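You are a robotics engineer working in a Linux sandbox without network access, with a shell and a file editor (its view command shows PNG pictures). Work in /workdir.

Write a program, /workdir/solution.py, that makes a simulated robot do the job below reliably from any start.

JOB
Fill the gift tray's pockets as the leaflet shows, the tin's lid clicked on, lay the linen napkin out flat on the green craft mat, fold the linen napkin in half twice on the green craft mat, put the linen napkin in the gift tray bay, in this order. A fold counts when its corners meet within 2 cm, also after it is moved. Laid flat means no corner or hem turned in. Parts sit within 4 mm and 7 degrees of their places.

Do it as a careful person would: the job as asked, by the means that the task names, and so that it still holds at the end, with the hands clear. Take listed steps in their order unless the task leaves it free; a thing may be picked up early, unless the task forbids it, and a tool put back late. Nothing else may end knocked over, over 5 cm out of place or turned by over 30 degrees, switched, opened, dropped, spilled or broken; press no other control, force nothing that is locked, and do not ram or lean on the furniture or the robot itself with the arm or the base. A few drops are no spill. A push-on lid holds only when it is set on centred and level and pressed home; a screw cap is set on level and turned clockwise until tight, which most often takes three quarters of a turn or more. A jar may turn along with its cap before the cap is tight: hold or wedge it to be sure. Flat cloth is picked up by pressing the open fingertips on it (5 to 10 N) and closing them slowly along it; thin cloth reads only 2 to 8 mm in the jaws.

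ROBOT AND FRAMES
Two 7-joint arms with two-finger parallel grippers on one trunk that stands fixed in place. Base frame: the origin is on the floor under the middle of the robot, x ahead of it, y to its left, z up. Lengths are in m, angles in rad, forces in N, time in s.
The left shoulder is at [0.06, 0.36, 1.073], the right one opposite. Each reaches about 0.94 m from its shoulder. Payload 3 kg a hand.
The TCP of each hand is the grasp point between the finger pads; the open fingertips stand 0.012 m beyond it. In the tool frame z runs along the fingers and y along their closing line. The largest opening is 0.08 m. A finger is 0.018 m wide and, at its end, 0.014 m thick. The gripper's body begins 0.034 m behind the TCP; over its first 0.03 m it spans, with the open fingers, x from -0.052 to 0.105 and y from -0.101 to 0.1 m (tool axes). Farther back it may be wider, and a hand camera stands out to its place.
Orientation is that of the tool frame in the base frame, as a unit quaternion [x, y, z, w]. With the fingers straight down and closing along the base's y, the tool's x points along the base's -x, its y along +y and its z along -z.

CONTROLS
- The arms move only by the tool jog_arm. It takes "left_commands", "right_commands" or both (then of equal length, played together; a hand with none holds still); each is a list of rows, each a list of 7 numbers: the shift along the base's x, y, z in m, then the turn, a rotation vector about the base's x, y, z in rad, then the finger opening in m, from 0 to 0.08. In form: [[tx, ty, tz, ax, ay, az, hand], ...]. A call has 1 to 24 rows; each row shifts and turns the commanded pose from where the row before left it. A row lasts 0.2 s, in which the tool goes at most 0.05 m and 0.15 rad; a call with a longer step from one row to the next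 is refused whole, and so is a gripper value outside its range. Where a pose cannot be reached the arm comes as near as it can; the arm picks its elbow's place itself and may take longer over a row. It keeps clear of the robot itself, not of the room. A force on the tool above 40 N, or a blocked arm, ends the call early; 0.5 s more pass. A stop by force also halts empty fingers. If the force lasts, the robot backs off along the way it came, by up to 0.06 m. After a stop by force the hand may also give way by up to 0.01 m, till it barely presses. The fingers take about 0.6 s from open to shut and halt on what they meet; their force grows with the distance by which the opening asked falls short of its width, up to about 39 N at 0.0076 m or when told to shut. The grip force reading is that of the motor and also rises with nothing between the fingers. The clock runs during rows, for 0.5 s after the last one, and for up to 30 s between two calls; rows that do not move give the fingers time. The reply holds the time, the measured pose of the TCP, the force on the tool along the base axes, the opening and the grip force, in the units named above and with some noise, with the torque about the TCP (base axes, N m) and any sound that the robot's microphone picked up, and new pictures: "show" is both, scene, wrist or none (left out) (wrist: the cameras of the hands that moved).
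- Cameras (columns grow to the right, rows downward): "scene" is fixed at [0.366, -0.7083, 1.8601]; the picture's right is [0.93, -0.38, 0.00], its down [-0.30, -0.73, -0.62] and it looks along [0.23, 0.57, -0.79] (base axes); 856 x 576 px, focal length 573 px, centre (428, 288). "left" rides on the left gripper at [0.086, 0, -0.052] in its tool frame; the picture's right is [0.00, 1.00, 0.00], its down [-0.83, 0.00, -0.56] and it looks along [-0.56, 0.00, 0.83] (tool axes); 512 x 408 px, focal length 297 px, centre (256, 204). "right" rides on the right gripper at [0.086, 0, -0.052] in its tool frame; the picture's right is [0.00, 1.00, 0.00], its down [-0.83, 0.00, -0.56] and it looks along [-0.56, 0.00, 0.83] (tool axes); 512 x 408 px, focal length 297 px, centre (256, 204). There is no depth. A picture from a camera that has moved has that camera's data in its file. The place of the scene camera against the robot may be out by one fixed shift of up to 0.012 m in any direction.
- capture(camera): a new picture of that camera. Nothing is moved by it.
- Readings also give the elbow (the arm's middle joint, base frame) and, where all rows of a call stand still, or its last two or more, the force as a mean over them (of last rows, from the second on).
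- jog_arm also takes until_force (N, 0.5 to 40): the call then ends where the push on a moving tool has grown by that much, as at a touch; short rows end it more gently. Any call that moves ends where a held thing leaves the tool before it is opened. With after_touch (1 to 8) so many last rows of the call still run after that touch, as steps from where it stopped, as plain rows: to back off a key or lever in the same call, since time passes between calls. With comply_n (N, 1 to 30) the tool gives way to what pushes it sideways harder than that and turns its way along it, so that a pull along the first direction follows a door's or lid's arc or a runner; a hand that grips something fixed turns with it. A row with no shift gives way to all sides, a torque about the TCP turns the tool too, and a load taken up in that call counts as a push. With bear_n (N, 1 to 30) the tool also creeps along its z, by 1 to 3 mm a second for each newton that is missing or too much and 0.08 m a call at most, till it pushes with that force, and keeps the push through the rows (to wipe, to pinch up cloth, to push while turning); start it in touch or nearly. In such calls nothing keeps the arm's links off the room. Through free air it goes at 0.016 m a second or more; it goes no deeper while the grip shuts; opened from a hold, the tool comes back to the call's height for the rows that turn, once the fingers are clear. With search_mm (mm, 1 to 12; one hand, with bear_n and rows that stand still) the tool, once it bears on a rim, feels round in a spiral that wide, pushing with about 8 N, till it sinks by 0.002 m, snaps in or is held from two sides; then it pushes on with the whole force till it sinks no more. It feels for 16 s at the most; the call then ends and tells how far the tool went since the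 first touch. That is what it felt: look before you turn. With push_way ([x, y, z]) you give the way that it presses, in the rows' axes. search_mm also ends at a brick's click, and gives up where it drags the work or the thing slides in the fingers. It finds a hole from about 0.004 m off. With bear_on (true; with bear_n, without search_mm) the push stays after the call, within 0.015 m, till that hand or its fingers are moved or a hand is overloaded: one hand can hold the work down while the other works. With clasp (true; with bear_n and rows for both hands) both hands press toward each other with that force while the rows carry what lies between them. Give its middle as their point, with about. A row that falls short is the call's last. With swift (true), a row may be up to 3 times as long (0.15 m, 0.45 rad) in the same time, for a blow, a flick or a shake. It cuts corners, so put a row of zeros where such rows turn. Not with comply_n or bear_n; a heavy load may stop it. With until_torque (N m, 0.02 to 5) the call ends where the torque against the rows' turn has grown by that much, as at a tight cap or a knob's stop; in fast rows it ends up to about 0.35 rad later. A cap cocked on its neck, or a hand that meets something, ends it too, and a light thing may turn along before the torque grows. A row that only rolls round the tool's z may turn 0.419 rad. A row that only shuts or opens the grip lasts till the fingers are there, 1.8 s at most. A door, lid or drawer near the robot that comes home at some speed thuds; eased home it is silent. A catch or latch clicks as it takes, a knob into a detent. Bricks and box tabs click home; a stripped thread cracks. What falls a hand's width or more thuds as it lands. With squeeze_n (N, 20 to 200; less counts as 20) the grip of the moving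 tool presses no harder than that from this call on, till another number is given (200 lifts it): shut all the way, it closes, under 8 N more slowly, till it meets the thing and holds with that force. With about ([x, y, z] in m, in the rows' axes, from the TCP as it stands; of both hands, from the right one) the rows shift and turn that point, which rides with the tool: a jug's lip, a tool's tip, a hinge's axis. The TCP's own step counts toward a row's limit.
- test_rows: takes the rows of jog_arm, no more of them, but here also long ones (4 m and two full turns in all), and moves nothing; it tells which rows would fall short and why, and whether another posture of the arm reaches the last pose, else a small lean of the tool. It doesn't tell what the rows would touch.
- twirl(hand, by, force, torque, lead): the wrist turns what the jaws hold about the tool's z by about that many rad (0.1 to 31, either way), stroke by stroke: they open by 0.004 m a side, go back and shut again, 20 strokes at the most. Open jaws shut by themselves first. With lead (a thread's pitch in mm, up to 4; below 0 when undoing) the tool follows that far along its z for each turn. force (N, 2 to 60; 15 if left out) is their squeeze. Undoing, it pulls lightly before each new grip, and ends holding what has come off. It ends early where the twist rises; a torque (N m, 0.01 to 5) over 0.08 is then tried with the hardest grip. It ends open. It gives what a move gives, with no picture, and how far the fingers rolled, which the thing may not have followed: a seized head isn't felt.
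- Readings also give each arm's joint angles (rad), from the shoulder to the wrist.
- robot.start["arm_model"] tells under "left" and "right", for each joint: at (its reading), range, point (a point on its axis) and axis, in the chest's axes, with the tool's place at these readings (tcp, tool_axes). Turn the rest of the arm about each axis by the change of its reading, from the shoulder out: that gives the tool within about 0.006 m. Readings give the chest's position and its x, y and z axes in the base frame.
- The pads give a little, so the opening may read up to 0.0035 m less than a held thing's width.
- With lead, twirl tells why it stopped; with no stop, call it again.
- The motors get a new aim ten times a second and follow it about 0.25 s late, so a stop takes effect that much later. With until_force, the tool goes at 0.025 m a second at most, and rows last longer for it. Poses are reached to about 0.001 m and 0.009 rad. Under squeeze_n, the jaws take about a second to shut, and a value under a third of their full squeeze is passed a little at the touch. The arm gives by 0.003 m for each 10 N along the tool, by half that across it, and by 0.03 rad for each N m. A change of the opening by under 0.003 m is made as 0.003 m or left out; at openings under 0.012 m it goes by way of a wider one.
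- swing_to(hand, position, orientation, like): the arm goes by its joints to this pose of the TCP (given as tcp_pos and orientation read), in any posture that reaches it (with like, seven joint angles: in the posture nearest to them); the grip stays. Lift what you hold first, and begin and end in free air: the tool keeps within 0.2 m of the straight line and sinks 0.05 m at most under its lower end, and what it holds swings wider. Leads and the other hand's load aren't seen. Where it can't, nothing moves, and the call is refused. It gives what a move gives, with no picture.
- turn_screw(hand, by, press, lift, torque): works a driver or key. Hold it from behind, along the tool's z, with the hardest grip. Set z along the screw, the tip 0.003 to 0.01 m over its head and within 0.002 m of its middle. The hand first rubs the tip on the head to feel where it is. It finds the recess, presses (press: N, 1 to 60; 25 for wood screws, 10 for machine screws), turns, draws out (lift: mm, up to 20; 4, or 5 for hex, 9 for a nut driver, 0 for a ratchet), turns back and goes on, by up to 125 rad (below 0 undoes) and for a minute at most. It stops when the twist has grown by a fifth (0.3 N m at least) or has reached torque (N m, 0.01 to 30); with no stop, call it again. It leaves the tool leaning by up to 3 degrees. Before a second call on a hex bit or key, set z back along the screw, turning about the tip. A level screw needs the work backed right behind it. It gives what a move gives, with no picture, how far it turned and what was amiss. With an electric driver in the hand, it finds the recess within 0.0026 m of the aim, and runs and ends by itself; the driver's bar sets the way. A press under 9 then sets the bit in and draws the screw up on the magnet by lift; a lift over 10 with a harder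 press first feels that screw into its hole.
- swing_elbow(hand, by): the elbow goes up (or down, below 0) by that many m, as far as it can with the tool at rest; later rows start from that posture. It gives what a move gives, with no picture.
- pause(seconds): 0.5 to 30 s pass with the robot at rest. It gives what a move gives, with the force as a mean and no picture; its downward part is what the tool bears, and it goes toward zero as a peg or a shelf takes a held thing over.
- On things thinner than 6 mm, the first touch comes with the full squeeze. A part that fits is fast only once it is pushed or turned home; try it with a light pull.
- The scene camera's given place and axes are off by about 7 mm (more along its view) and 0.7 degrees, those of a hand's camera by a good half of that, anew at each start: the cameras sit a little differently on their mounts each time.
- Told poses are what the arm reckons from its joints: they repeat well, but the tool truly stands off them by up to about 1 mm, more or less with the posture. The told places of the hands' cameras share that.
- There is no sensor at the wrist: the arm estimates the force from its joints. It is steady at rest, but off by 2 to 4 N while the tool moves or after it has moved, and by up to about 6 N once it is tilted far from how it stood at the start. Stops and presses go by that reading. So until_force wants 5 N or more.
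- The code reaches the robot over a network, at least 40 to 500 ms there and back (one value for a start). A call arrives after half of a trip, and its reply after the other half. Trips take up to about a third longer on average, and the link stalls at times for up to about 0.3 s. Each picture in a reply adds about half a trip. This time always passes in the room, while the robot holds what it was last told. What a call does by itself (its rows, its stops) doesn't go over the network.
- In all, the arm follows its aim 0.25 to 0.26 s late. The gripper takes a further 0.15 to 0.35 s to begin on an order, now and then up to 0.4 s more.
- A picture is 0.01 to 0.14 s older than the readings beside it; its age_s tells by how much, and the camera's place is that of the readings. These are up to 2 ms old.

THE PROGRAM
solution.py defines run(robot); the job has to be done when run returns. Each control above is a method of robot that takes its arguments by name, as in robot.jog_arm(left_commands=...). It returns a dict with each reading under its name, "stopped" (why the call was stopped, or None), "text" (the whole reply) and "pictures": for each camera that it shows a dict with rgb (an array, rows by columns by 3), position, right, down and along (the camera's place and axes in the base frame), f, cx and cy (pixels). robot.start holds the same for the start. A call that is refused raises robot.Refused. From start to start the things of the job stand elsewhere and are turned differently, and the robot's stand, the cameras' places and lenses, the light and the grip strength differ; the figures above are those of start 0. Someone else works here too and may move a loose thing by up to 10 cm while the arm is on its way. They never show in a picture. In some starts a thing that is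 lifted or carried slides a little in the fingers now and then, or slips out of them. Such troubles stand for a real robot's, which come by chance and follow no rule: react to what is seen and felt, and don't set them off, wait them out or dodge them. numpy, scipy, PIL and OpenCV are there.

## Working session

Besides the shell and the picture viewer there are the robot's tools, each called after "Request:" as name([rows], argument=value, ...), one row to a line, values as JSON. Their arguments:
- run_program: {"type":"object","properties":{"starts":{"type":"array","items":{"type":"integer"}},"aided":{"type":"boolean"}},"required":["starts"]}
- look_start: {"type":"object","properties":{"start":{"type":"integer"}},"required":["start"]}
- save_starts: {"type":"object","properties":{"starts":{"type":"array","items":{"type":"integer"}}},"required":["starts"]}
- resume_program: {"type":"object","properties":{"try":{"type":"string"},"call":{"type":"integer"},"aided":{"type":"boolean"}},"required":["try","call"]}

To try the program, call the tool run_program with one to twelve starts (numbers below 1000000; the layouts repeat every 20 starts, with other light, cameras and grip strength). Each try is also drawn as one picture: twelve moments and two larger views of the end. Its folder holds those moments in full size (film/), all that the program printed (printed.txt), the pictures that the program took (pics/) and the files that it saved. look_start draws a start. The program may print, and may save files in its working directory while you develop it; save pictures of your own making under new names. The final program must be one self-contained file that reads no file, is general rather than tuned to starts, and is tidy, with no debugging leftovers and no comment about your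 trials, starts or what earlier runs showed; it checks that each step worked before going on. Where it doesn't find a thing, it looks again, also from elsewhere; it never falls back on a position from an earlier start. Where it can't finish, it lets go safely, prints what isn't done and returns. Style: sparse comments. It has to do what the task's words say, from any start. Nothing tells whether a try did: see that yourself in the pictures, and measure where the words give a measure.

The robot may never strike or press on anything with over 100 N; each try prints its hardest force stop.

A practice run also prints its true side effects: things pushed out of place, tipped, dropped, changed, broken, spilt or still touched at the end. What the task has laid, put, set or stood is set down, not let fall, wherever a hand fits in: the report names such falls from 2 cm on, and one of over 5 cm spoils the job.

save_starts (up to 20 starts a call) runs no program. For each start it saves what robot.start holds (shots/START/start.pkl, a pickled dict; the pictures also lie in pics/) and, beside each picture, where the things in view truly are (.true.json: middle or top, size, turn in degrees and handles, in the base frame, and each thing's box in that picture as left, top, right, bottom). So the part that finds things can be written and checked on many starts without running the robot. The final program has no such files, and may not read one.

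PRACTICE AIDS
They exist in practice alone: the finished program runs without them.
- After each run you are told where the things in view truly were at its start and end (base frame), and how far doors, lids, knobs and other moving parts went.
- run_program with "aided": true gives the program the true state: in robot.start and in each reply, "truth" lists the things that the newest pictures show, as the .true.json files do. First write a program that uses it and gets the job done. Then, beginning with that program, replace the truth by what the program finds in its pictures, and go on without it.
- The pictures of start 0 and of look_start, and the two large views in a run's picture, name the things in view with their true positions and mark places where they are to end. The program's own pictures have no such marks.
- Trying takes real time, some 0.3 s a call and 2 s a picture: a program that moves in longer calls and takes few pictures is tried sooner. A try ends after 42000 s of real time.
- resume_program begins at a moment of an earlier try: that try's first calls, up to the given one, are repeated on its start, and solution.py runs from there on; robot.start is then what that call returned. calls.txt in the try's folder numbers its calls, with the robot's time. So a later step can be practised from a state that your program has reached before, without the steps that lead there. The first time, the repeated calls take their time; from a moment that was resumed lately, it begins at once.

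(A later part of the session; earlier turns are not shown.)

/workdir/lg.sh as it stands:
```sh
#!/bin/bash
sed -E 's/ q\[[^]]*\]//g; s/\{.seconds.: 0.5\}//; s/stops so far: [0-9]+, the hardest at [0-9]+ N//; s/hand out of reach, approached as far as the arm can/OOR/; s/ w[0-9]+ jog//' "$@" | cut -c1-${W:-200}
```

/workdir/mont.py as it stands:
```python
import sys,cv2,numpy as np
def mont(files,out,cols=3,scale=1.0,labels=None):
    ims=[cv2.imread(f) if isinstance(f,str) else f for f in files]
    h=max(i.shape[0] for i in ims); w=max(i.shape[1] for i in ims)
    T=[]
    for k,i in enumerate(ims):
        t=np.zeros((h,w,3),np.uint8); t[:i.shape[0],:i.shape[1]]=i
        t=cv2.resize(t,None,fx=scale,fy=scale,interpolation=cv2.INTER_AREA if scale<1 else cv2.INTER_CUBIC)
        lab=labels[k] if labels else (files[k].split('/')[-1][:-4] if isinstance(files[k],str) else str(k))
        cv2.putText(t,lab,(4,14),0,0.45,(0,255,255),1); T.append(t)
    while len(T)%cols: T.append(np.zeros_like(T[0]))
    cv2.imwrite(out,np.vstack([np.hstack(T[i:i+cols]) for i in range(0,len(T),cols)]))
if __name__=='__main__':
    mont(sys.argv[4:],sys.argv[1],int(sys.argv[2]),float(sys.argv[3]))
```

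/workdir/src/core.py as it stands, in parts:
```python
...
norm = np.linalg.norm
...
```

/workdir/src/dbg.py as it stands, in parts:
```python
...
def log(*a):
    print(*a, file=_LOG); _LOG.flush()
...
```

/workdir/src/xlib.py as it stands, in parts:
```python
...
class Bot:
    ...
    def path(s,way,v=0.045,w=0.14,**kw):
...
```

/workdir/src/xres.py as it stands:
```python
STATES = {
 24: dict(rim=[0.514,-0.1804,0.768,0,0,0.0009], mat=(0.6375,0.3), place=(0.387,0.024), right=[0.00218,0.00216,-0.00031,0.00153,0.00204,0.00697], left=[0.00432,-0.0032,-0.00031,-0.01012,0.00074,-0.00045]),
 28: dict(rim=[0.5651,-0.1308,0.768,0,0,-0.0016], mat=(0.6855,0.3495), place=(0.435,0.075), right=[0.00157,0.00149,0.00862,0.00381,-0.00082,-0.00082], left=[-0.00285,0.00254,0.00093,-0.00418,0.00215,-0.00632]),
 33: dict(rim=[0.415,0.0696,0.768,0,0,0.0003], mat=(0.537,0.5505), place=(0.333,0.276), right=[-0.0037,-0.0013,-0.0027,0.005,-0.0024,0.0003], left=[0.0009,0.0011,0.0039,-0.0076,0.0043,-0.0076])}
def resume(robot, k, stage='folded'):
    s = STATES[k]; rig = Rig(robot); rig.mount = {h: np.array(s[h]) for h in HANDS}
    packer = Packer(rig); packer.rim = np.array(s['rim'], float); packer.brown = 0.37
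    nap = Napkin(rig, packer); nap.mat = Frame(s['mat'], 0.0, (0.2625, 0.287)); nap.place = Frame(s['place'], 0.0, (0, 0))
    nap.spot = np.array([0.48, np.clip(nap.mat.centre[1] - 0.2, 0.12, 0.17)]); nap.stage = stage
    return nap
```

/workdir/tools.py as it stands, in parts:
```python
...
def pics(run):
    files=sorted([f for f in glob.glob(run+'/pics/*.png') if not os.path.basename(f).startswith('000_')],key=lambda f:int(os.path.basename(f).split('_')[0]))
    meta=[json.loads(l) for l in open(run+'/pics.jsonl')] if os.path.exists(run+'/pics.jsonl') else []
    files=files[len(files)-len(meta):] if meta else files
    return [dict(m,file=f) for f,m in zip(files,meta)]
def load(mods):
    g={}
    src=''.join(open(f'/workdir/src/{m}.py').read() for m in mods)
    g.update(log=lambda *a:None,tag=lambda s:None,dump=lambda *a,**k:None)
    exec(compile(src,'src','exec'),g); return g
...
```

View /workdir/v/a.png

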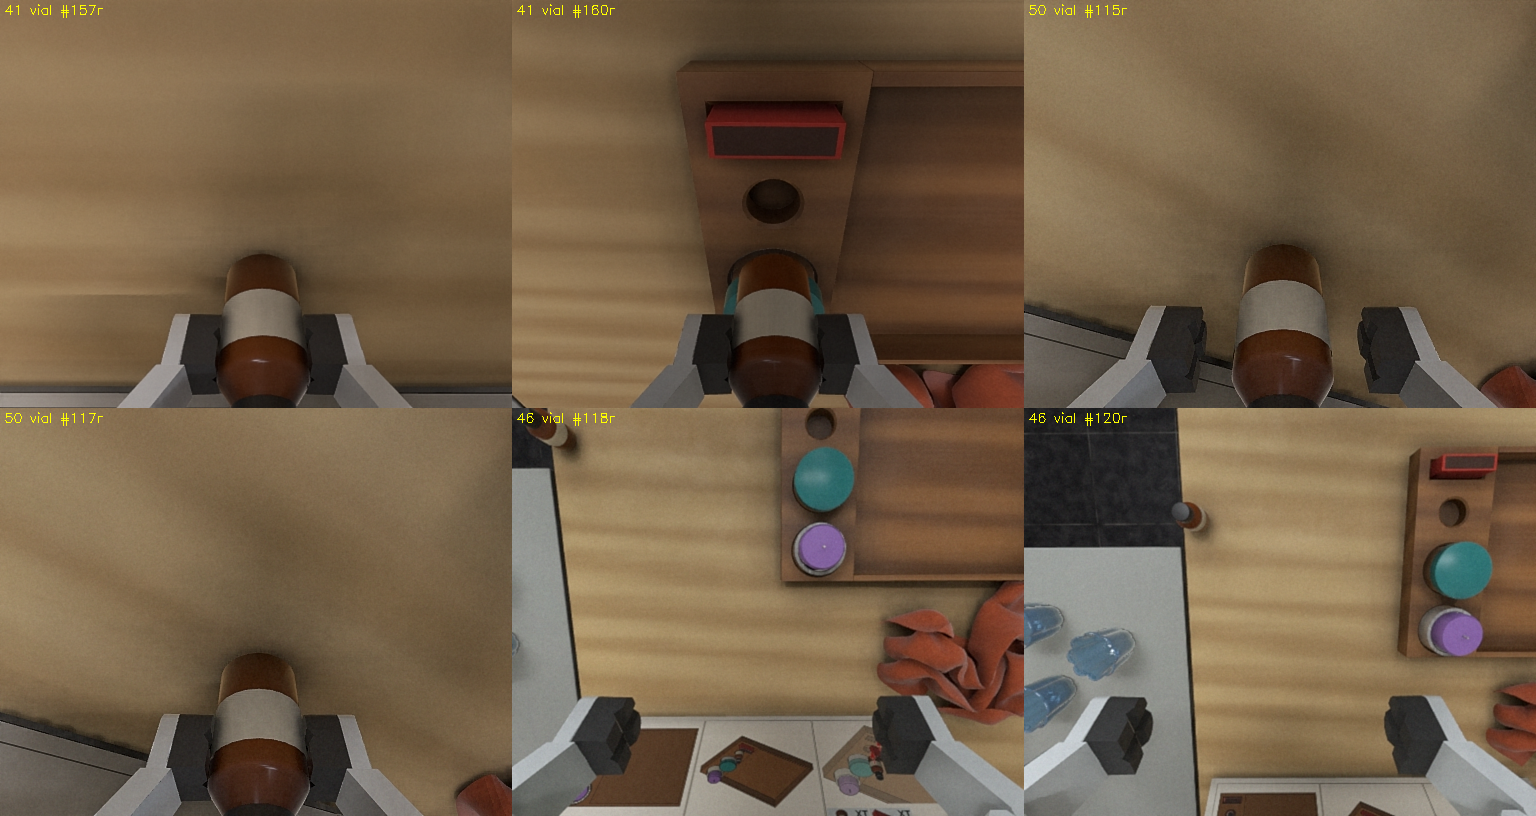

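```bash
cd /workdir; for k in 44 54 41; do echo == $k; grep -h "^calibrated right" runs/051_start$k/log.txt; awk '/^## matchbox/{n++; p=(n==1)} /^## vial/{p=0} p' runs/051_start$k/log.txt | bash lg.sh | grep -E "err|landed|slid|tray|in hand|plan|until" | cut -c1-150 | head -26; done
```

```text
== 44
calibrated right [ 0.5148 -0.1803  0.768   0.      0.      0.004  -0.0013 -0.0022  0.0063 -0.005  -0.0041 -0.0057] 0.928644240570846
plan matchbox [1.0628 0.032  0.     0.1445 0.004  0.053 ]
near matchbox err [1.1 0.2 0. ] true [0.662, -0.492, 0.758] [0.74, 0.776] tilt 0 0.8
101 t135.0 {'until_force': 9} R [0.6621, -0.4918, 0.7727] F[-1.3, 1.3, 0.6] g0.0754 0.0N
in hand matchbox 1.0 [-0.1939 -0.4765 98.795 ]
hand matchbox err [0.4 1.  0.1] true [0.662, -0.492, 0.758] [0.74, 0.776] tilt 0 0.8
in hand matchbox 1.0 [-0.2891 -0.8234 98.7953]
hand matchbox err [0.4 1.  0. ] true [0.662, -0.492, 0.758] [0.74, 0.776] tilt 0 -0.2
tray [-1.582   1.2454  6.1356] 0.62
in hand matchbox 0.896551724137931 [ 0.0589  0.2062 90.5989]
hand matchbox err [-0.1  0.9 -0.5] true [0.424, -0.292, 0.83] [0.812, 0.848] tilt 0 0.6
slid [0.014  0.3325 3.1123] [-0.3833  1.204  -0.292 ]
in hand matchbox 0.8666666666666667 [-0.6192 -0.5867 90.1422]
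hand matchbox err [-3.1  2.5  1.3] true [0.422, -0.293, 0.794] [0.776, 0.812] tilt 1 0.1
slid [3.8439 0.5556 1.8057] [0.1819 0.1841 0.168 ]
111 t145.8 {'until_force': 12} R [0.4254, -0.2928, 0.803] F[0.2, 0.5, 0.9] g0.0525 16.6N stopped in row 2 (right hand): the force on the tool changed 
landed [0. 0.] [-2.0479 -0.3335 16.5165]
in hand matchbox 0.8666666666666667 [-1.0281 -0.6364 89.7623]
hand matchbox err [-3.3  2.2  2.2] true [0.426, -0.293, 0.793] [0.775, 0.811] tilt 1 -0.2
slid [3.588  1.0278 1.2607] [0.4696 0.1323 0.5523]
115 t149.0 {'until_force': 12} R [0.4254, -0.2929, 0.8025] F[0.5, -0.8, 0.2] g0.0525 16.0N stopped in row 3 (right hand): the force on the tool change
landed [-0.0025  0.    ] [-1.7926  0.0417 16.559 ]
in hand matchbox 0.9 [-0.8012 -0.5226 90.156 ]
hand matchbox err [-3.6  2.   1.2] true [0.426, -0.293, 0.793] [0.774, 0.811] tilt 1 0.2
slid [3.4516 1.0728 1.2637] [0.2491 0.2492 0.1562]
119 t152.1 {'until_force': 12} R [0.4297, -0.2931, 0.8036] F[-0.2, 0.4, -1.0] g0.0525 16.9N stopped in row 2 (right hand): the force on the tool chang
landed [0.0025 0.    ] [ 2.4505  0.1827 17.6792]
== 54
calibrated right [ 0.4656 -0.0809  0.768   0.      0.     -0.0007  0.001   0.0021 -0.0045  0.0063 -0.0015 -0.0031] 0.9860279441117764
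plan matchbox [ 0.4788  0.032   0.     -0.2644  1.5701  0.015 ]
near matchbox err [0.3 0.4 0. ] true [0.48, -0.37, 0.758] [0.74, 0.776] tilt 0 -0.1
105 t146.0 {'until_force': 9} R [0.4796, -0.3699, 0.7723] F[0.5, 2.2, 2.4] g0.0367 0.0N
in hand matchbox 1.0 [  0.4178   0.7414 -14.9696]
hand matchbox err [ 0.2  0.1 -0. ] true [0.48, -0.37, 0.758] [0.74, 0.776] tilt 0 0.0
in hand matchbox 0.9722222222222222 [  0.4817   1.285  -15.2897]
hand matchbox err [-0.  -0.1  0.3] true [0.48, -0.37, 0.758] [0.74, 0.776] tilt 0 -0.3
tray [ 0.3988  0.0847 14.4646] 0.68
in hand matchbox 0.8461538461538461 [-0.6002  0.017  87.6176]
hand matchbox err [ 1.2 -0.9 -0. ] true [0.374, -0.191, 0.831] [0.813, 0.849] tilt 0 -2.4
slid [ 0.3214 -1.174   3.0361] [ 0.3315 -0.6891  1.9938]
in hand matchbox 0.9565217391304348 [-3.4507 -0.5871 88.9837]
hand matchbox err [ 1.6 -2.4  2. ] true [0.372, -0.191, 0.795] [0.777, 0.814] tilt 1 -1.0
slid [ 2.2964 -1.2116  1.0499] [0.5389 1.9084 0.4427]
115 t158.1 {'until_force': 12} R [0.3736, -0.1921, 0.803] F[-3.7, -0.9, 10.1] g0.0145 21.8N stopped in row 2 (right hand): the force on the tool chang
landed [0. 0.] [-0.9727  0.619  18.6014]
in hand matchbox 0.9545454545454546 [-3.2938  0.0373 88.2476]
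hand matchbox err [ 1.9 -2.6  1.4] true [0.373, -0.191, 0.791] [0.773, 0.809] tilt 1 -1.8
slid [ 1.8194 -1.2307  1.5448] [-0.0621  1.7634  1.1827]
119 t161.8 {'until_force': 12} R [0.3755, -0.1952, 0.8012] F[-0.2, 0.5, 1.4] g0.0145 21.5N stopped in row 3 (right hand): the force on the tool change
landed [-0.0025  0.    ] [ 0.7377 -2.3883 16.8018]
in hand matchbox 1.0 [-2.4397  0.216  88.8337]
hand matchbox err [ 1.6 -2.3  1.1] true [0.374, -0.195, 0.791] [0.773, 0.809] tilt 1 -1.2
slid [ 1.6793 -1.3196  1.4801] [-0.0322  0.9867  1.0936]
123 t165.3 {'until_force': 12} R [0.3743, -0.1911, 0.8027] F[-0.4, 0.9, 2.5] g0.0145 22.0N stopped in row 2 (right hand): the force on the tool change
landed [0.0025 0.    ] [-0.4623  1.7117 18.3018]
== 41
calibrated right [ 0.4152 -0.1804  0.768   0.      0.     -0.0019 -0.0011 -0.0048  0.0033  0.0015 -0.0067  0.0029] 0.9816326530612245
plan matchbox [13.2842  0.0334 -0.1745  0.7576  1.5689  0.015 ]
near matchbox err [0.  0.2 0. ] true [0.431, -0.372, 0.758] [0.74, 0.776] tilt 0 0.2
97 t117.5 {'until_force': 9} R [0.4305, -0.3714, 0.7734] F[-1.5, -0.2, 0.9] g0.0367 0.0N
in hand matchbox 1.0 [ 0.3825 -0.7807 43.1498]
hand matchbox err [-1.2 -1.2  1.6] true [0.431, -0.372, 0.758] [0.74, 0.776] tilt 0 0.1
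in hand matchbox 0.7407407407407407 [-0.0791 -0.8865 43.1302]
hand matchbox err [-1.1 -0.4  0.9] true [0.431, -0.372, 0.758] [0.74, 0.776] tilt 1 0.1
tray [-0.3137  0.128   0.2238] 0.61
in hand matchbox 0.787037037037037 [ 0.4423 -0.5894 89.6346]
hand matchbox err [ 0.  -0.6 -0.4] true [0.324, -0.291, 0.833] [0.815, 0.851] tilt 0 -0.4
slid [-0.8182 -0.1178  1.2304] [ 0.0773  0.0374 -0.001 ]
in hand matchbox 0.7407407407407407 [ 0.3009 -0.5735 89.4293]
hand matchbox err [-0.6 -3.2  4.6] true [0.325, -0.292, 0.793] [0.775, 0.811] tilt 0 -0.6
slid [ 2.9309 -0.3197 -2.2132] [-0.1355  0.3391  0.1844]
107 t126.2 {'until_force': 12} R [0.3236, -0.2894, 0.8002] F[-0.3, -0.9, 0.7] g0.0147 21.0N stopped in row 3 (right hand): the force on the tool chang
landed [0. 0.] [-0.5136 -0.2784 17.7943]
in hand matchbox 0.6944444444444444 [ 0.6076  1.0038 88.6677]
hand matchbox err [ 0.6 -3.6  4.8] true [0.323, -0.289, 0.792] [0.772, 0.811] tilt 3 -1.3
slid [ 3.1152  0.1162 -4.3347] [-1.6628 -0.1192  0.5799]
111 t129.2 {'until_force': 12} R [0.3244, -0.2918, 0.7971] F[-0.3, -0.4, 1.0] g0.0147 20.9N stopped in row 2 (right hand): the force on the tool chang
landed [-0.0025  0.    ] [ 0.093  -2.4038 16.809 ]
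in hand matchbox 0.6018518518518519 [ 0.7441  0.4112 90.1281]
hand matchbox err [ 0.  -5.   6.8] true [0.324, -0.291, 0.79] [0.77, 0.81] tilt 4 0.1
slid [ 4.143   0.3416 -6.1655] [-1.1538 -0.097  -0.5333]
119 t137.3 {'until_force': 9} R [0.4308, -0.3714, 0.774] F[0.2, -1.1, 1.2] g0.0147 21.1N  stopped in row 5 (right hand): the force on the tool changed
stock matchbox err [0.2 1.  0. ] true [0.431, -0.371, 0.758] [0.74, 0.776] tilt 0 0.2
```

```bash
cd /workdir; cat > an21.py <<'EOF'
import sys,re,glob,numpy as np
# error of the placement aim for each part: true part position vs true pocket at the last picture before the first landing
from tools import *
G=load(['core','see_cloth','see_air','see_tray'])
N=dict(tin='candle tin',cup='votive cup',lid='tin lid',candle='votive candle',matchbox='matchbox',vial='sealed scent vial')
for r in sorted(glob.glob('runs/'+sys.argv[1])):
    L=open(r+'/log.txt').read().splitlines(); P=pics(r)
    rim=[float(x) for x in re.search(r'calibrated right \[(.*?)\]',' '.join(L))[1].split()]
    T=[t for p in P for t in p['truth'] or [] if t['name']=='wooden gift tray'][0]
    print(r[-7:],'tray err',np.round((np.array(rim[:2])-T['centre'][:2])*1000,1),'yaw',round(np.degrees(rim[5]),2),'mount',np.round(np.array(rim[6:])*1000,1),end=' | ')
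    tag=''
    for part in N:
        errs=[]; first=None
        for l in L:
            if l.startswith('## '): tag=l[3:]
            if tag==part and l.startswith('hand '+part) and 'err' in l: e=re.search(r'err \[(.*?)\]',l)[1].split(); errs.append(e)
            if tag==part and l.startswith('landed'): first=errs[-1]; break
        print(part,first and ','.join(first[:2]),end=' ')
    print()
EOF
python3 an21.py '051_*'
```

```text
start40 tray err [ 0.1 -0.9] yaw -0.02 mount [ 1.5  0.5  0.7 -1.9  0.  -0.7] | tin -0.8,-0.1 cup -2.1,0.7 lid -1.3,-0.1 candle -0.8,-0.4 matchbox -1.3,-0.4 vial -1.2,0.2 
start41 tray err [ 0.2 -0.4] yaw -0.11 mount [-1.1 -4.8  3.3  1.5 -6.7  2.9] | tin -0.5,1.1 cup -3.5,-0. lid -1.4,0.1 candle -0.7,0.4 matchbox -0.6,-3.2 vial None 
start43 tray err [ 0.3 -1.2] yaw -0.02 mount [ 2.1  0.3  5.6 -0.4  0.5  0.8] | tin -0.,-0.9 cup -3.1,-2.7 lid -0.7,-2.7 candle -0.4,-0.5 matchbox -0.1,-2.9 vial 0.8,0.6 
start44 tray err [-0.2 -0.3] yaw 0.23 mount [-1.3 -2.2  6.3 -5.  -4.1 -5.7] | tin 0.,1.6 cup -3.5,2.9 lid -2.9,1.6 candle -0.6,1.9 matchbox -3.1,2.5 vial 0.3,0.9 
start45 tray err [-0.5 -1. ] yaw -0.01 mount [-5.2  0.8  4.2 -4.2 -8.9  2.4] | tin -2.2,-1. cup -4.3,-0.2 lid -1.3,-0.7 candle -1.7,0. matchbox -1.7,-0.4 vial -0.1,-0.3 
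start46 tray err [-0.4 -0.9] yaw -0.05 mount [ 4.9  2.9  2.6 -3.6 -4.5  2. ] | tin -0.7,-0.3 cup -0.2,0.1 lid -0.9,0.4 candle -1.,-0.4 matchbox -0.9,-0.5 vial None 
start48 tray err [ 0.5 -0.7] yaw -0.09 mount [ -0.5   0.3 -10.2   6.4   0.9   1.5] | tin -0.2,-0.1 cup -1.1,0. lid -0.7,0.6 candle -0.9,0.6 matchbox -1.6,-0.5 vial -0.7,-0.5 
start49 tray err [ 0. -1.] yaw 0.01 mount [-2.3  1.4  4.6 -0.9  6.6  2. ] | tin -0.2,0.4 cup -1.9,0.4 lid -1.7,-0.6 candle -0.7,-0.5 matchbox 0.3,-2.5 vial -0.8,0.1 
start50 tray err [-0.6 -0.3] yaw -0.03 mount [-0.8 -0.4 10.1  1.6  1.2 -4.1] | tin -0.9,0.1 cup -1.8,-1.7 lid -0.7,-1. candle -1.4,-0.1 matchbox -2.8,-0. vial -0.1,-0. 
start51 tray err [ 0.2 -1.1] yaw -0.16 mount [ 0.6  0.1 -0.2 -9.3  3.  -1.2] | tin -3.,-0.5 cup 0.,-0.7 lid -1.3,-0.5 candle -0.7,-0.2 matchbox -1.,-0.1 vial -1.3,-0.1 
start53 tray err [ 0.5 -0.1] yaw 0.01 mount [-3.3 -0.1  6.  -2.4  2.6 -8.6] | tin 0.1,-0.1 cup -1.6,1. lid -0.2,0.4 candle -0.5,-0.1 matchbox 0.2,-1.7 vial 0.5,0.4 
start54 tray err [ 0.6 -0.9] yaw -0.04 mount [ 1.   2.1 -4.5  6.3 -1.5 -3.1] | tin -2.7,-0.5 cup -2.6,-0. lid -1.,-0.9 candle 0.1,-0.7 matchbox 1.6,-2.4 vial -1.1,-1.1 
```

```bash
cd /workdir; cat > an22.py <<'EOF'
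import sys,re,glob,numpy as np
from tools import *
from scipy.spatial.transform import Rotation as Rot
N=dict(tin='candle tin',cup='votive cup',lid='tin lid',candle='votive candle',matchbox='matchbox',vial='sealed scent vial')
for r in sorted(sum([glob.glob('runs/'+x) for x in sys.argv[1].split(',')],[])):
    if not os.path.exists(r+'/pics.jsonl'): continue
    base=None; out=[]
    for p in map(json.loads,open(r+'/pics.jsonl')):
        if p['tag'] not in N or p['cam']!='right': continue
        s=p['state']; t=[t for t in p['truth'] or [] if t['name']==N[p['tag']]]
        if s['right_finger_force']<5 or not t or s['right_grip_width']<0.005: base=None; continue
        R=Rot.from_quat(s['right_orientation']); rel=R.inv().apply(np.array(t[0]['centre'])-s['right_tcp_pos'])*1000
        if base is None: base=rel; n=0; continue
        n+=1
        if n==1 and (np.linalg.norm(rel-base)>2.6 or t[0]['tilt']>2): out.append(f"{p['tag']}#{p['call']} {np.round(rel-base).astype(int)} tilt {t[0]['tilt']}")
    print(r[5:],out)
EOF
python3 an22.py '051_*,038_start13,038_start4,038_start5,036*,033*' | grep -v "\[\]"; grep -B12 -A12 "held thing left" runs/051_start48/log.txt | bash lg.sh | grep -v " pic " | cut -c1-150; grep -B8 -A3 TROUBLE runs/051_start53/log.txt | head -14| bash lg.sh | cut -c1-170;  grep -B6 -A3 TROUBLE runs/051_start45/log.txt | head -14| bash lg.sh | W=400 cut -c1-300
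```

```text
051_start43 ['lid#65 [0 1 1] tilt 4']
051_start44 ['matchbox#107 [-1  0  3] tilt 0']
051_start54 ['matchbox#111 [-1  0  3] tilt 0']
refind cup 0.9791666666666666
near cup err [0.2 0.2 0. ] true [0.778, -0.318, 0.757] [0.74, 0.774] tilt 0 
41 t71.5  R [0.7778, -0.3173, 0.7986] F[-0.6, -0.2, -0.1] g0.0749 0.1N
42 t73.5 {'until_force': 9} R [0.7777, -0.3177, 0.7702] F[-0.7, 0.8, 0.1] g0.0749 0.2N
in hand cup 0.78125 [ 0.0829 -0.2562  0.    ]
hand cup err [ 0.2 -0.1 -0. ] true [0.778, -0.318, 0.757] [0.74, 0.774] tilt 0 
44 t76.1 {'squeeze_n': 200} R [0.7777, -0.3177, 0.7703] F[-0.7, 0.9, 0.4] g0.0522 30.0N
in hand cup 0.625 [ 0.1303 -0.1645  0.    ]
hand cup err [-0.2 -0.3  0.2] true [0.778, -0.317, 0.757] [0.74, 0.774] tilt 0 
46 t78.5  R [0.7771, -0.3177, 0.845] F[-0.8, -0.2, 0.4] g0.0 9.9N stopped in row 3 (right hand): the held thing left the tool; the commanded pose is n
TROUBLE a move ended early: stopped in row 3 (right hand): the held thing left the tool; the commanded pose is now the measured one
48 t80.6  R [0.7771, -0.3179, 0.845] F[-0.2, 1.0, 0.7] g0.0301 0.1N
49 t81.9  R [0.7769, -0.3181, 0.8801] F[-0.7, 0.2, -0.7] g0.0301 0.0N
50 t83.6  R [0.777, -0.3181, 0.8799] F[-0.9, 0.1, -0.7] g0.0797 0.1N
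51 t86.2  R [0.6223, -0.1311, 1.1068] F[0.1, 0.3, 1.2] g0.0797 0.1N
refound [0.1073 0.6194 1.1407]
53 t88.9  R [0.7017, -0.3022, 1.0168] F[-0.6, 0.7, 1.6] g0.0797 0.0N
55 t91.2  R [0.6211, -0.431, 1.0169] F[0.7, 1.1, 1.2] g0.0797 0.1N
stock lid err [0.3 0.  0. ] true [0.48, -0.34, 0.746] [0.74, 0.752] tilt 0 
23 pic right
refind tin 1.0
near tin err [0.2 0.4 0. ] true [0.458, -0.227, 0.76] [0.74, 0.78] tilt 0 
24 t35.3  R [0.4579, -0.2276, 0.8059] F[0.8, -0.4, -0.8] g0.074 0.0N
25 t37.2 {'until_force': 9} R [0.4581, -0.2278, 0.771] F[0.4, -0.9, -1.7] g0.074 0.1N
26 pic right
in hand tin 0.0 [0. 0. 0.]
hand tin err [-54.8 -70.6   0. ] true [0.513, -0.156, 0.76] [0.74, 0.78] tilt 0 
TROUBLE the tin is not between the fingers
27 pic right
28 t38.4  R [0.4581, -0.2278, 0.7711] F[0.3, -0.7, -1.7] g0.08 0.0N
29 t40.7  R [0.4587, -0.2281, 0.8803] F[0.3, 0.0, -0.2] g0.08 0.0N
--
278 t383.1  R [0.4004, -0.2492, 1.02] F[1.0, 1.5, -1.1] g0.04 0.1N
64 t75.9  R [0.3298, -0.3349, 0.845] F[-1.0, 0.4, -0.1] g0.0794 0.1N
65 pic right
refind lid 0.9375
near lid err [-1.2  0.5  0. ] true [0.332, -0.335, 0.746] [0.74, 0.752] tilt 0 
66 t77.0  R [0.3295, -0.3347, 0.7766] F[-1.5, 1.5, -0.5] g0.0794 0.1N
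67 t78.3 {'until_force': 9} R [0.3293, -0.3345, 0.7656] F[-1.4, -0.7, 1.5] g0.0794 0.2N stopped in row 1 (right hand): the force on the tool changed by as much as was asked; the commanded pose now lie
TROUBLE a move ended early: stopped in row 1 (right hand): the force on the tool changed by as much as was asked; the commanded pose now lies on the row's line, as far along as the tool got
68 pic right
69 t79.2  R [0.3295, -0.3345, 0.7654] F[0.8, 0.9, 1.4] g0.0794 0.1N
70 t80.7  R [0.3284, -0.3348, 0.8792] F[-0.9, 0.4, -0.4] g0.0794 0.1N
```

```bash
cd /workdir; for p in tin cup lid candle matchbox vial; do echo == $p; for r in runs/051*; do awk -v P="## $p" '/^## /{p=($0==P); n=0} p&&/^slid/{n++; if(n==1) printf "%s ", $0} p&&/^landed/{l++} END{print " landings", l}' $r/log.txt; done | sed -E 's/([0-9]\.[0-9])[0-9]+/\1/g; s/ +/ /g' | tr '\n' ';' | cut -c1-900; echo; done
```

```text
== tin
slid [ 2.2 0.9 -1.0] [-0.8 0.7 -0.0] landings 1;slid [-0.5 -0.1 0.1] [-0.1 -0.0 -0.0] landings 1;slid [ 0.4 -0.5 0.2] [-0.3 -0.1 -0.0] landings 1;slid [-1.0 0.2 1.6] [-0.3 0.4 -0.0] landings 1;slid [ 2.2 1.2 -1.5 ] [-0.7 0.1 0.0 ] landings 2;slid [ 2.6 0.8 -1.3] [-0.8 1.0 -0.0] landings 1;slid [ 2.4 0.9 -2.1] [-0.9 0.6 -0.0] landings 1;slid [ 1.4 0.5 -1.0] [-0.8 0.1 -0.0] landings 1;slid [ 0.3 -0.2 0.2] [ 0.2 -0.0 -0. ] landings 1;slid [ 2.3 1.0 -0.9] [-0.6 0.6 0.0] landings 1;slid [ 0.2 -0.0 0.1] [ 0.1 0.3 -0.0] landings 1;slid [ 0.1 -0.1 -0.0 ] [-0.1 0.1 -0.0] landings 2;

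== cup
slid [-0.1 -0.1 -0.4 ] [ 0.8 -1.3 0.0] landings 1;slid [ 1.3 1.4 -1.2] [-1.4 -0.4 0.0] landings 1;slid [-2.5 -1.1 1.6] [ 1.2 -0.7 -0.0] landings 1;slid [ 0.1 -0.8 0.0] [-0.0 -0.1 -0.0] landings 1;slid [-1.6 0.2 0.3] [ 0.1 -1.5 0.0] landings 2;slid [ 0.2 -0.6 -2.0] [ 0.3 -1.1 -0.0] landings 1;slid [ 0.0 1.0 -1.0] [-1.1 -1.3 -0.0] landings 1;slid [ 0.1 0.7 -0.5] [-1.3 -1.4 0.0] landings 1;slid [ 1.4 -1.0 -1.2 ] [ 1.5 -0.5 0.0] landings 1;slid [ 3.3 0.2 -2.6] [ 0.0 -0.4 0.0] landings 1;slid [-0.6 0.6 0.8] [-0.5 -0.5 -0.0] landings 1;slid [ 0.4 0.2 -0.2] [0.0 0.0 0.0] landings 2;

== lid
slid [ 0.9 -0.0 0.8] [-0.5 -1.1 -0.0] landings 1;slid [0.3 0.4 0.6] [ 0.1 -1.3 0.0 ] landings 1;slid [0.1 0.6 0.6 ] [-0.1 -4.0 -0.0] landings 1;slid [ 4.0 0.0 -0.7] [-0.5 0.1 -0.2] landings 2;slid [0.4 0.0 0.2] [-0.0 -2.2 -0.0] landings 1;slid [ 4.7 -0.1 -1.0] [-0.1 -2.4 -0.0] landings 1;slid [0.2 0.2 0.0] [-0.0 -2.2 -0.0] landings 1;slid [0.4 0.4 0.7] [-0.0 -1.4 0.0] landings 1;slid [-0.8 -0.2 0.4] [ 0.2 -1.2 -0.0] landings 1;slid [0.1 0.0 0.7] [-0.6 -2.2 -0.0 ] landings 1;slid [0.2 0.4 0.0] [-0.3 -2.4 -0.0] landings 1;slid [ 0.7 0.7 -0.4] [-0.6 -1.1 -0.1] landings 1;

== candle
slid [-0.2 0.2 0.0] [-0.0 -0.0 -0.0] landings 1;slid [ 0.1 0.3 -0.0] [ 0.2 0.7 -0.0] landings 1;slid [-0.1 0.5 -0.3] [ 0.7 0.0 -0.0] landings 1;slid [0.2 0.6 0.3] [ 0.9 0.1 -0.0] landings 1;slid [0.0 0.6 0.0] [ 0.0 -0.3 0.0] landings 1;slid [ 0.0 -0.3 -1.1] [-0.7 0.0 -0.1] landings 1;slid [ 0.1 0.5 -0.0] [ 0.5 -0.4 0.0] landings 1;slid [-0.1 -0.3 0.4] [-0.7 -0.5 -0.0] landings 1;slid [-0.0 0.3 -0.0] [-0.6 1.1 0.0] landings 1;slid [-0.5 -0.2 0.7] [-0.2 -0.1 -0.0] landings 1;slid [0.2 0.2 0.3] [-0.2 -0.3 -0.0] landings 1;slid [-0.5 -0.0 0.1] [ 0.1 -0.1 0.0] landings 1;

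== matchbox
slid [ 0.3 0.2 -0.0] [-0.1 0.4 0.0] landings 1;slid [-0.8 -0.1 1.2] [ 0.0 0.0 -0.0 ] slid [-0.3 -0.3 1.5] [0.0 0.3 0.5] landings 4;slid [-0.1 -0.0 0.7] [-0.0 -0.5 -0.2] landings 1;slid [0.0 0.3 3.1] [-0.3 1.2 -0.2 ] slid [-0.4 0.1 -0.1] [-0.1 1.1 0.0] landings 11;slid [ 0.0 -0.0 -0.2 ] [-0.2 0.4 -0.4 ] landings 2;slid [0.2 0.2 0.0] [-0.2 0.8 -0.0] landings 1;slid [-0.4 -0.0 0.5] [0.3 0.7 0.3] landings 1;slid [ 0.1 -0.2 1.0] [-0.2 1.0 1.3] landings 2;slid [ 0.7 -0.0 0.1] [ 0.0 -0.2 -0.0] landings 1;slid [-0.4 -0.0 -0.3] [-0.7 0.8 -0.6] landings 1;slid [-0.6 0.0 1.2] [0.1 0.1 0.1] landings 1;slid [ 0.3 -1.1 3.0] [ 0.3 -0.6 1.9] landings 6;

== vial
slid [ 0.1 0.3 -0.4] [-0.0 -0.9 0.0] landings 1; landings ;slid [0.2 0.1 0.0] [ 0.1 0.4 -0.0 ] landings 1;slid [-0.8 0.0 -0.2] [0.2 0.5 0.0] landings 1;slid [-0.0 0.0 -0.1] [ 1.0 -0.1 0.0] landings 2; landings ;slid [-0.5 0.2 -0.4] [0.1 0.0 0.0] landings 1;slid [-0.0 -0.4 -0.3] [0.2 0.0 0.0] landings 1;slid [ 0.2 -0.6 -0.8] [-0.0 -2.1 0.0] landings 1;slid [-0.0 0.2 -0.8] [ 0.2 -0.9 0.0] landings 1;slid [-0.2 0.4 -0.2] [ 0.2 -0.0 -0.0] landings 2;slid [ 0.0 0.0 -0.2] [-0.1 -0.1 -0.0] landings 1;
```

```bash
cd /workdir; ls; wc -l src/*.py; cat b.sh; nproc
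```

```text
__pycache__
an1.py
an10.py
an11.py
an12.py
an13.py
an14.py
an15.py
an16.py
an17.py
an18.py
an19.py
an2.py
an20.py
an21.py
an22.py
an3.py
an4.py
an5.py
an6.py
an7.py
an8.py
an9.py
b.sh
kin.py
lg.sh
mock.py
mockdir
mont.py
pics
runs
shots
solution.py
src
start0
t.sh
t_col.py
t_col2.py
t_cone.py
t_dbg.py
t_dim.py
t_dim2.py
t_flap.py
t_geo.py
t_kin.py
t_m.py
t_out.py
t_p.py
t_see.py
t_tip.py
tools.py
v
z.py
z2.py
z3.py
   644 src/cloth.py
   291 src/cloth_old.py
   383 src/cloth_v2.py
   436 src/cloth_v3.py
   471 src/cloth_v4.py
   478 src/cloth_v5.py
   515 src/cloth_v6.py
   532 src/cloth_v7.py
   615 src/cloth_v8.py
   626 src/cloth_v9.py
   282 src/core.py
    49 src/dbg.py
   112 src/see_air.py
   123 src/see_cloth.py
   147 src/see_cloth_v4.py
   116 src/see_cloth_v7.py
   198 src/see_tray.py
   321 src/tray.py
    46 src/x0.py
    23 src/x1.py
    64 src/x10.py
    25 src/x11.py
    23 src/x12.py
    51 src/x13.py
    13 src/x14.py
    21 src/x15.py
    16 src/x16.py
    70 src/x17.py
    30 src/x18.py
    12 src/x19.py
    49 src/x2.py
     4 src/x20.py
    77 src/x21.py
     6 src/x22.py
     6 src/x23.py
    30 src/x24.py
     4 src/x25.py
     4 src/x26.py
    28 src/x27.py
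     4 src/x28.py
   105 src/x3.py
    34 src/x4.py
    25 src/x5.py
     7 src/x6.py
    57 src/x7.py
    44 src/x8.py
    37 src/x9.py
    52 src/xc.py
   135 src/xf2.py
    61 src/xlib.py
    92 src/xlib2.py
    66 src/xlib3.py
    60 src/xlib4.py
    10 src/xres.py
     3 src/xt.py
  7733 total
#!/bin/bash
cd /workdir/src; cat core.py see_cloth.py see_air.py see_tray.py tray.py cloth.py dbg.py xlib4.py xres.py $1.py > ../solution.py; python3 -m py_compile ../solution.py
2
```

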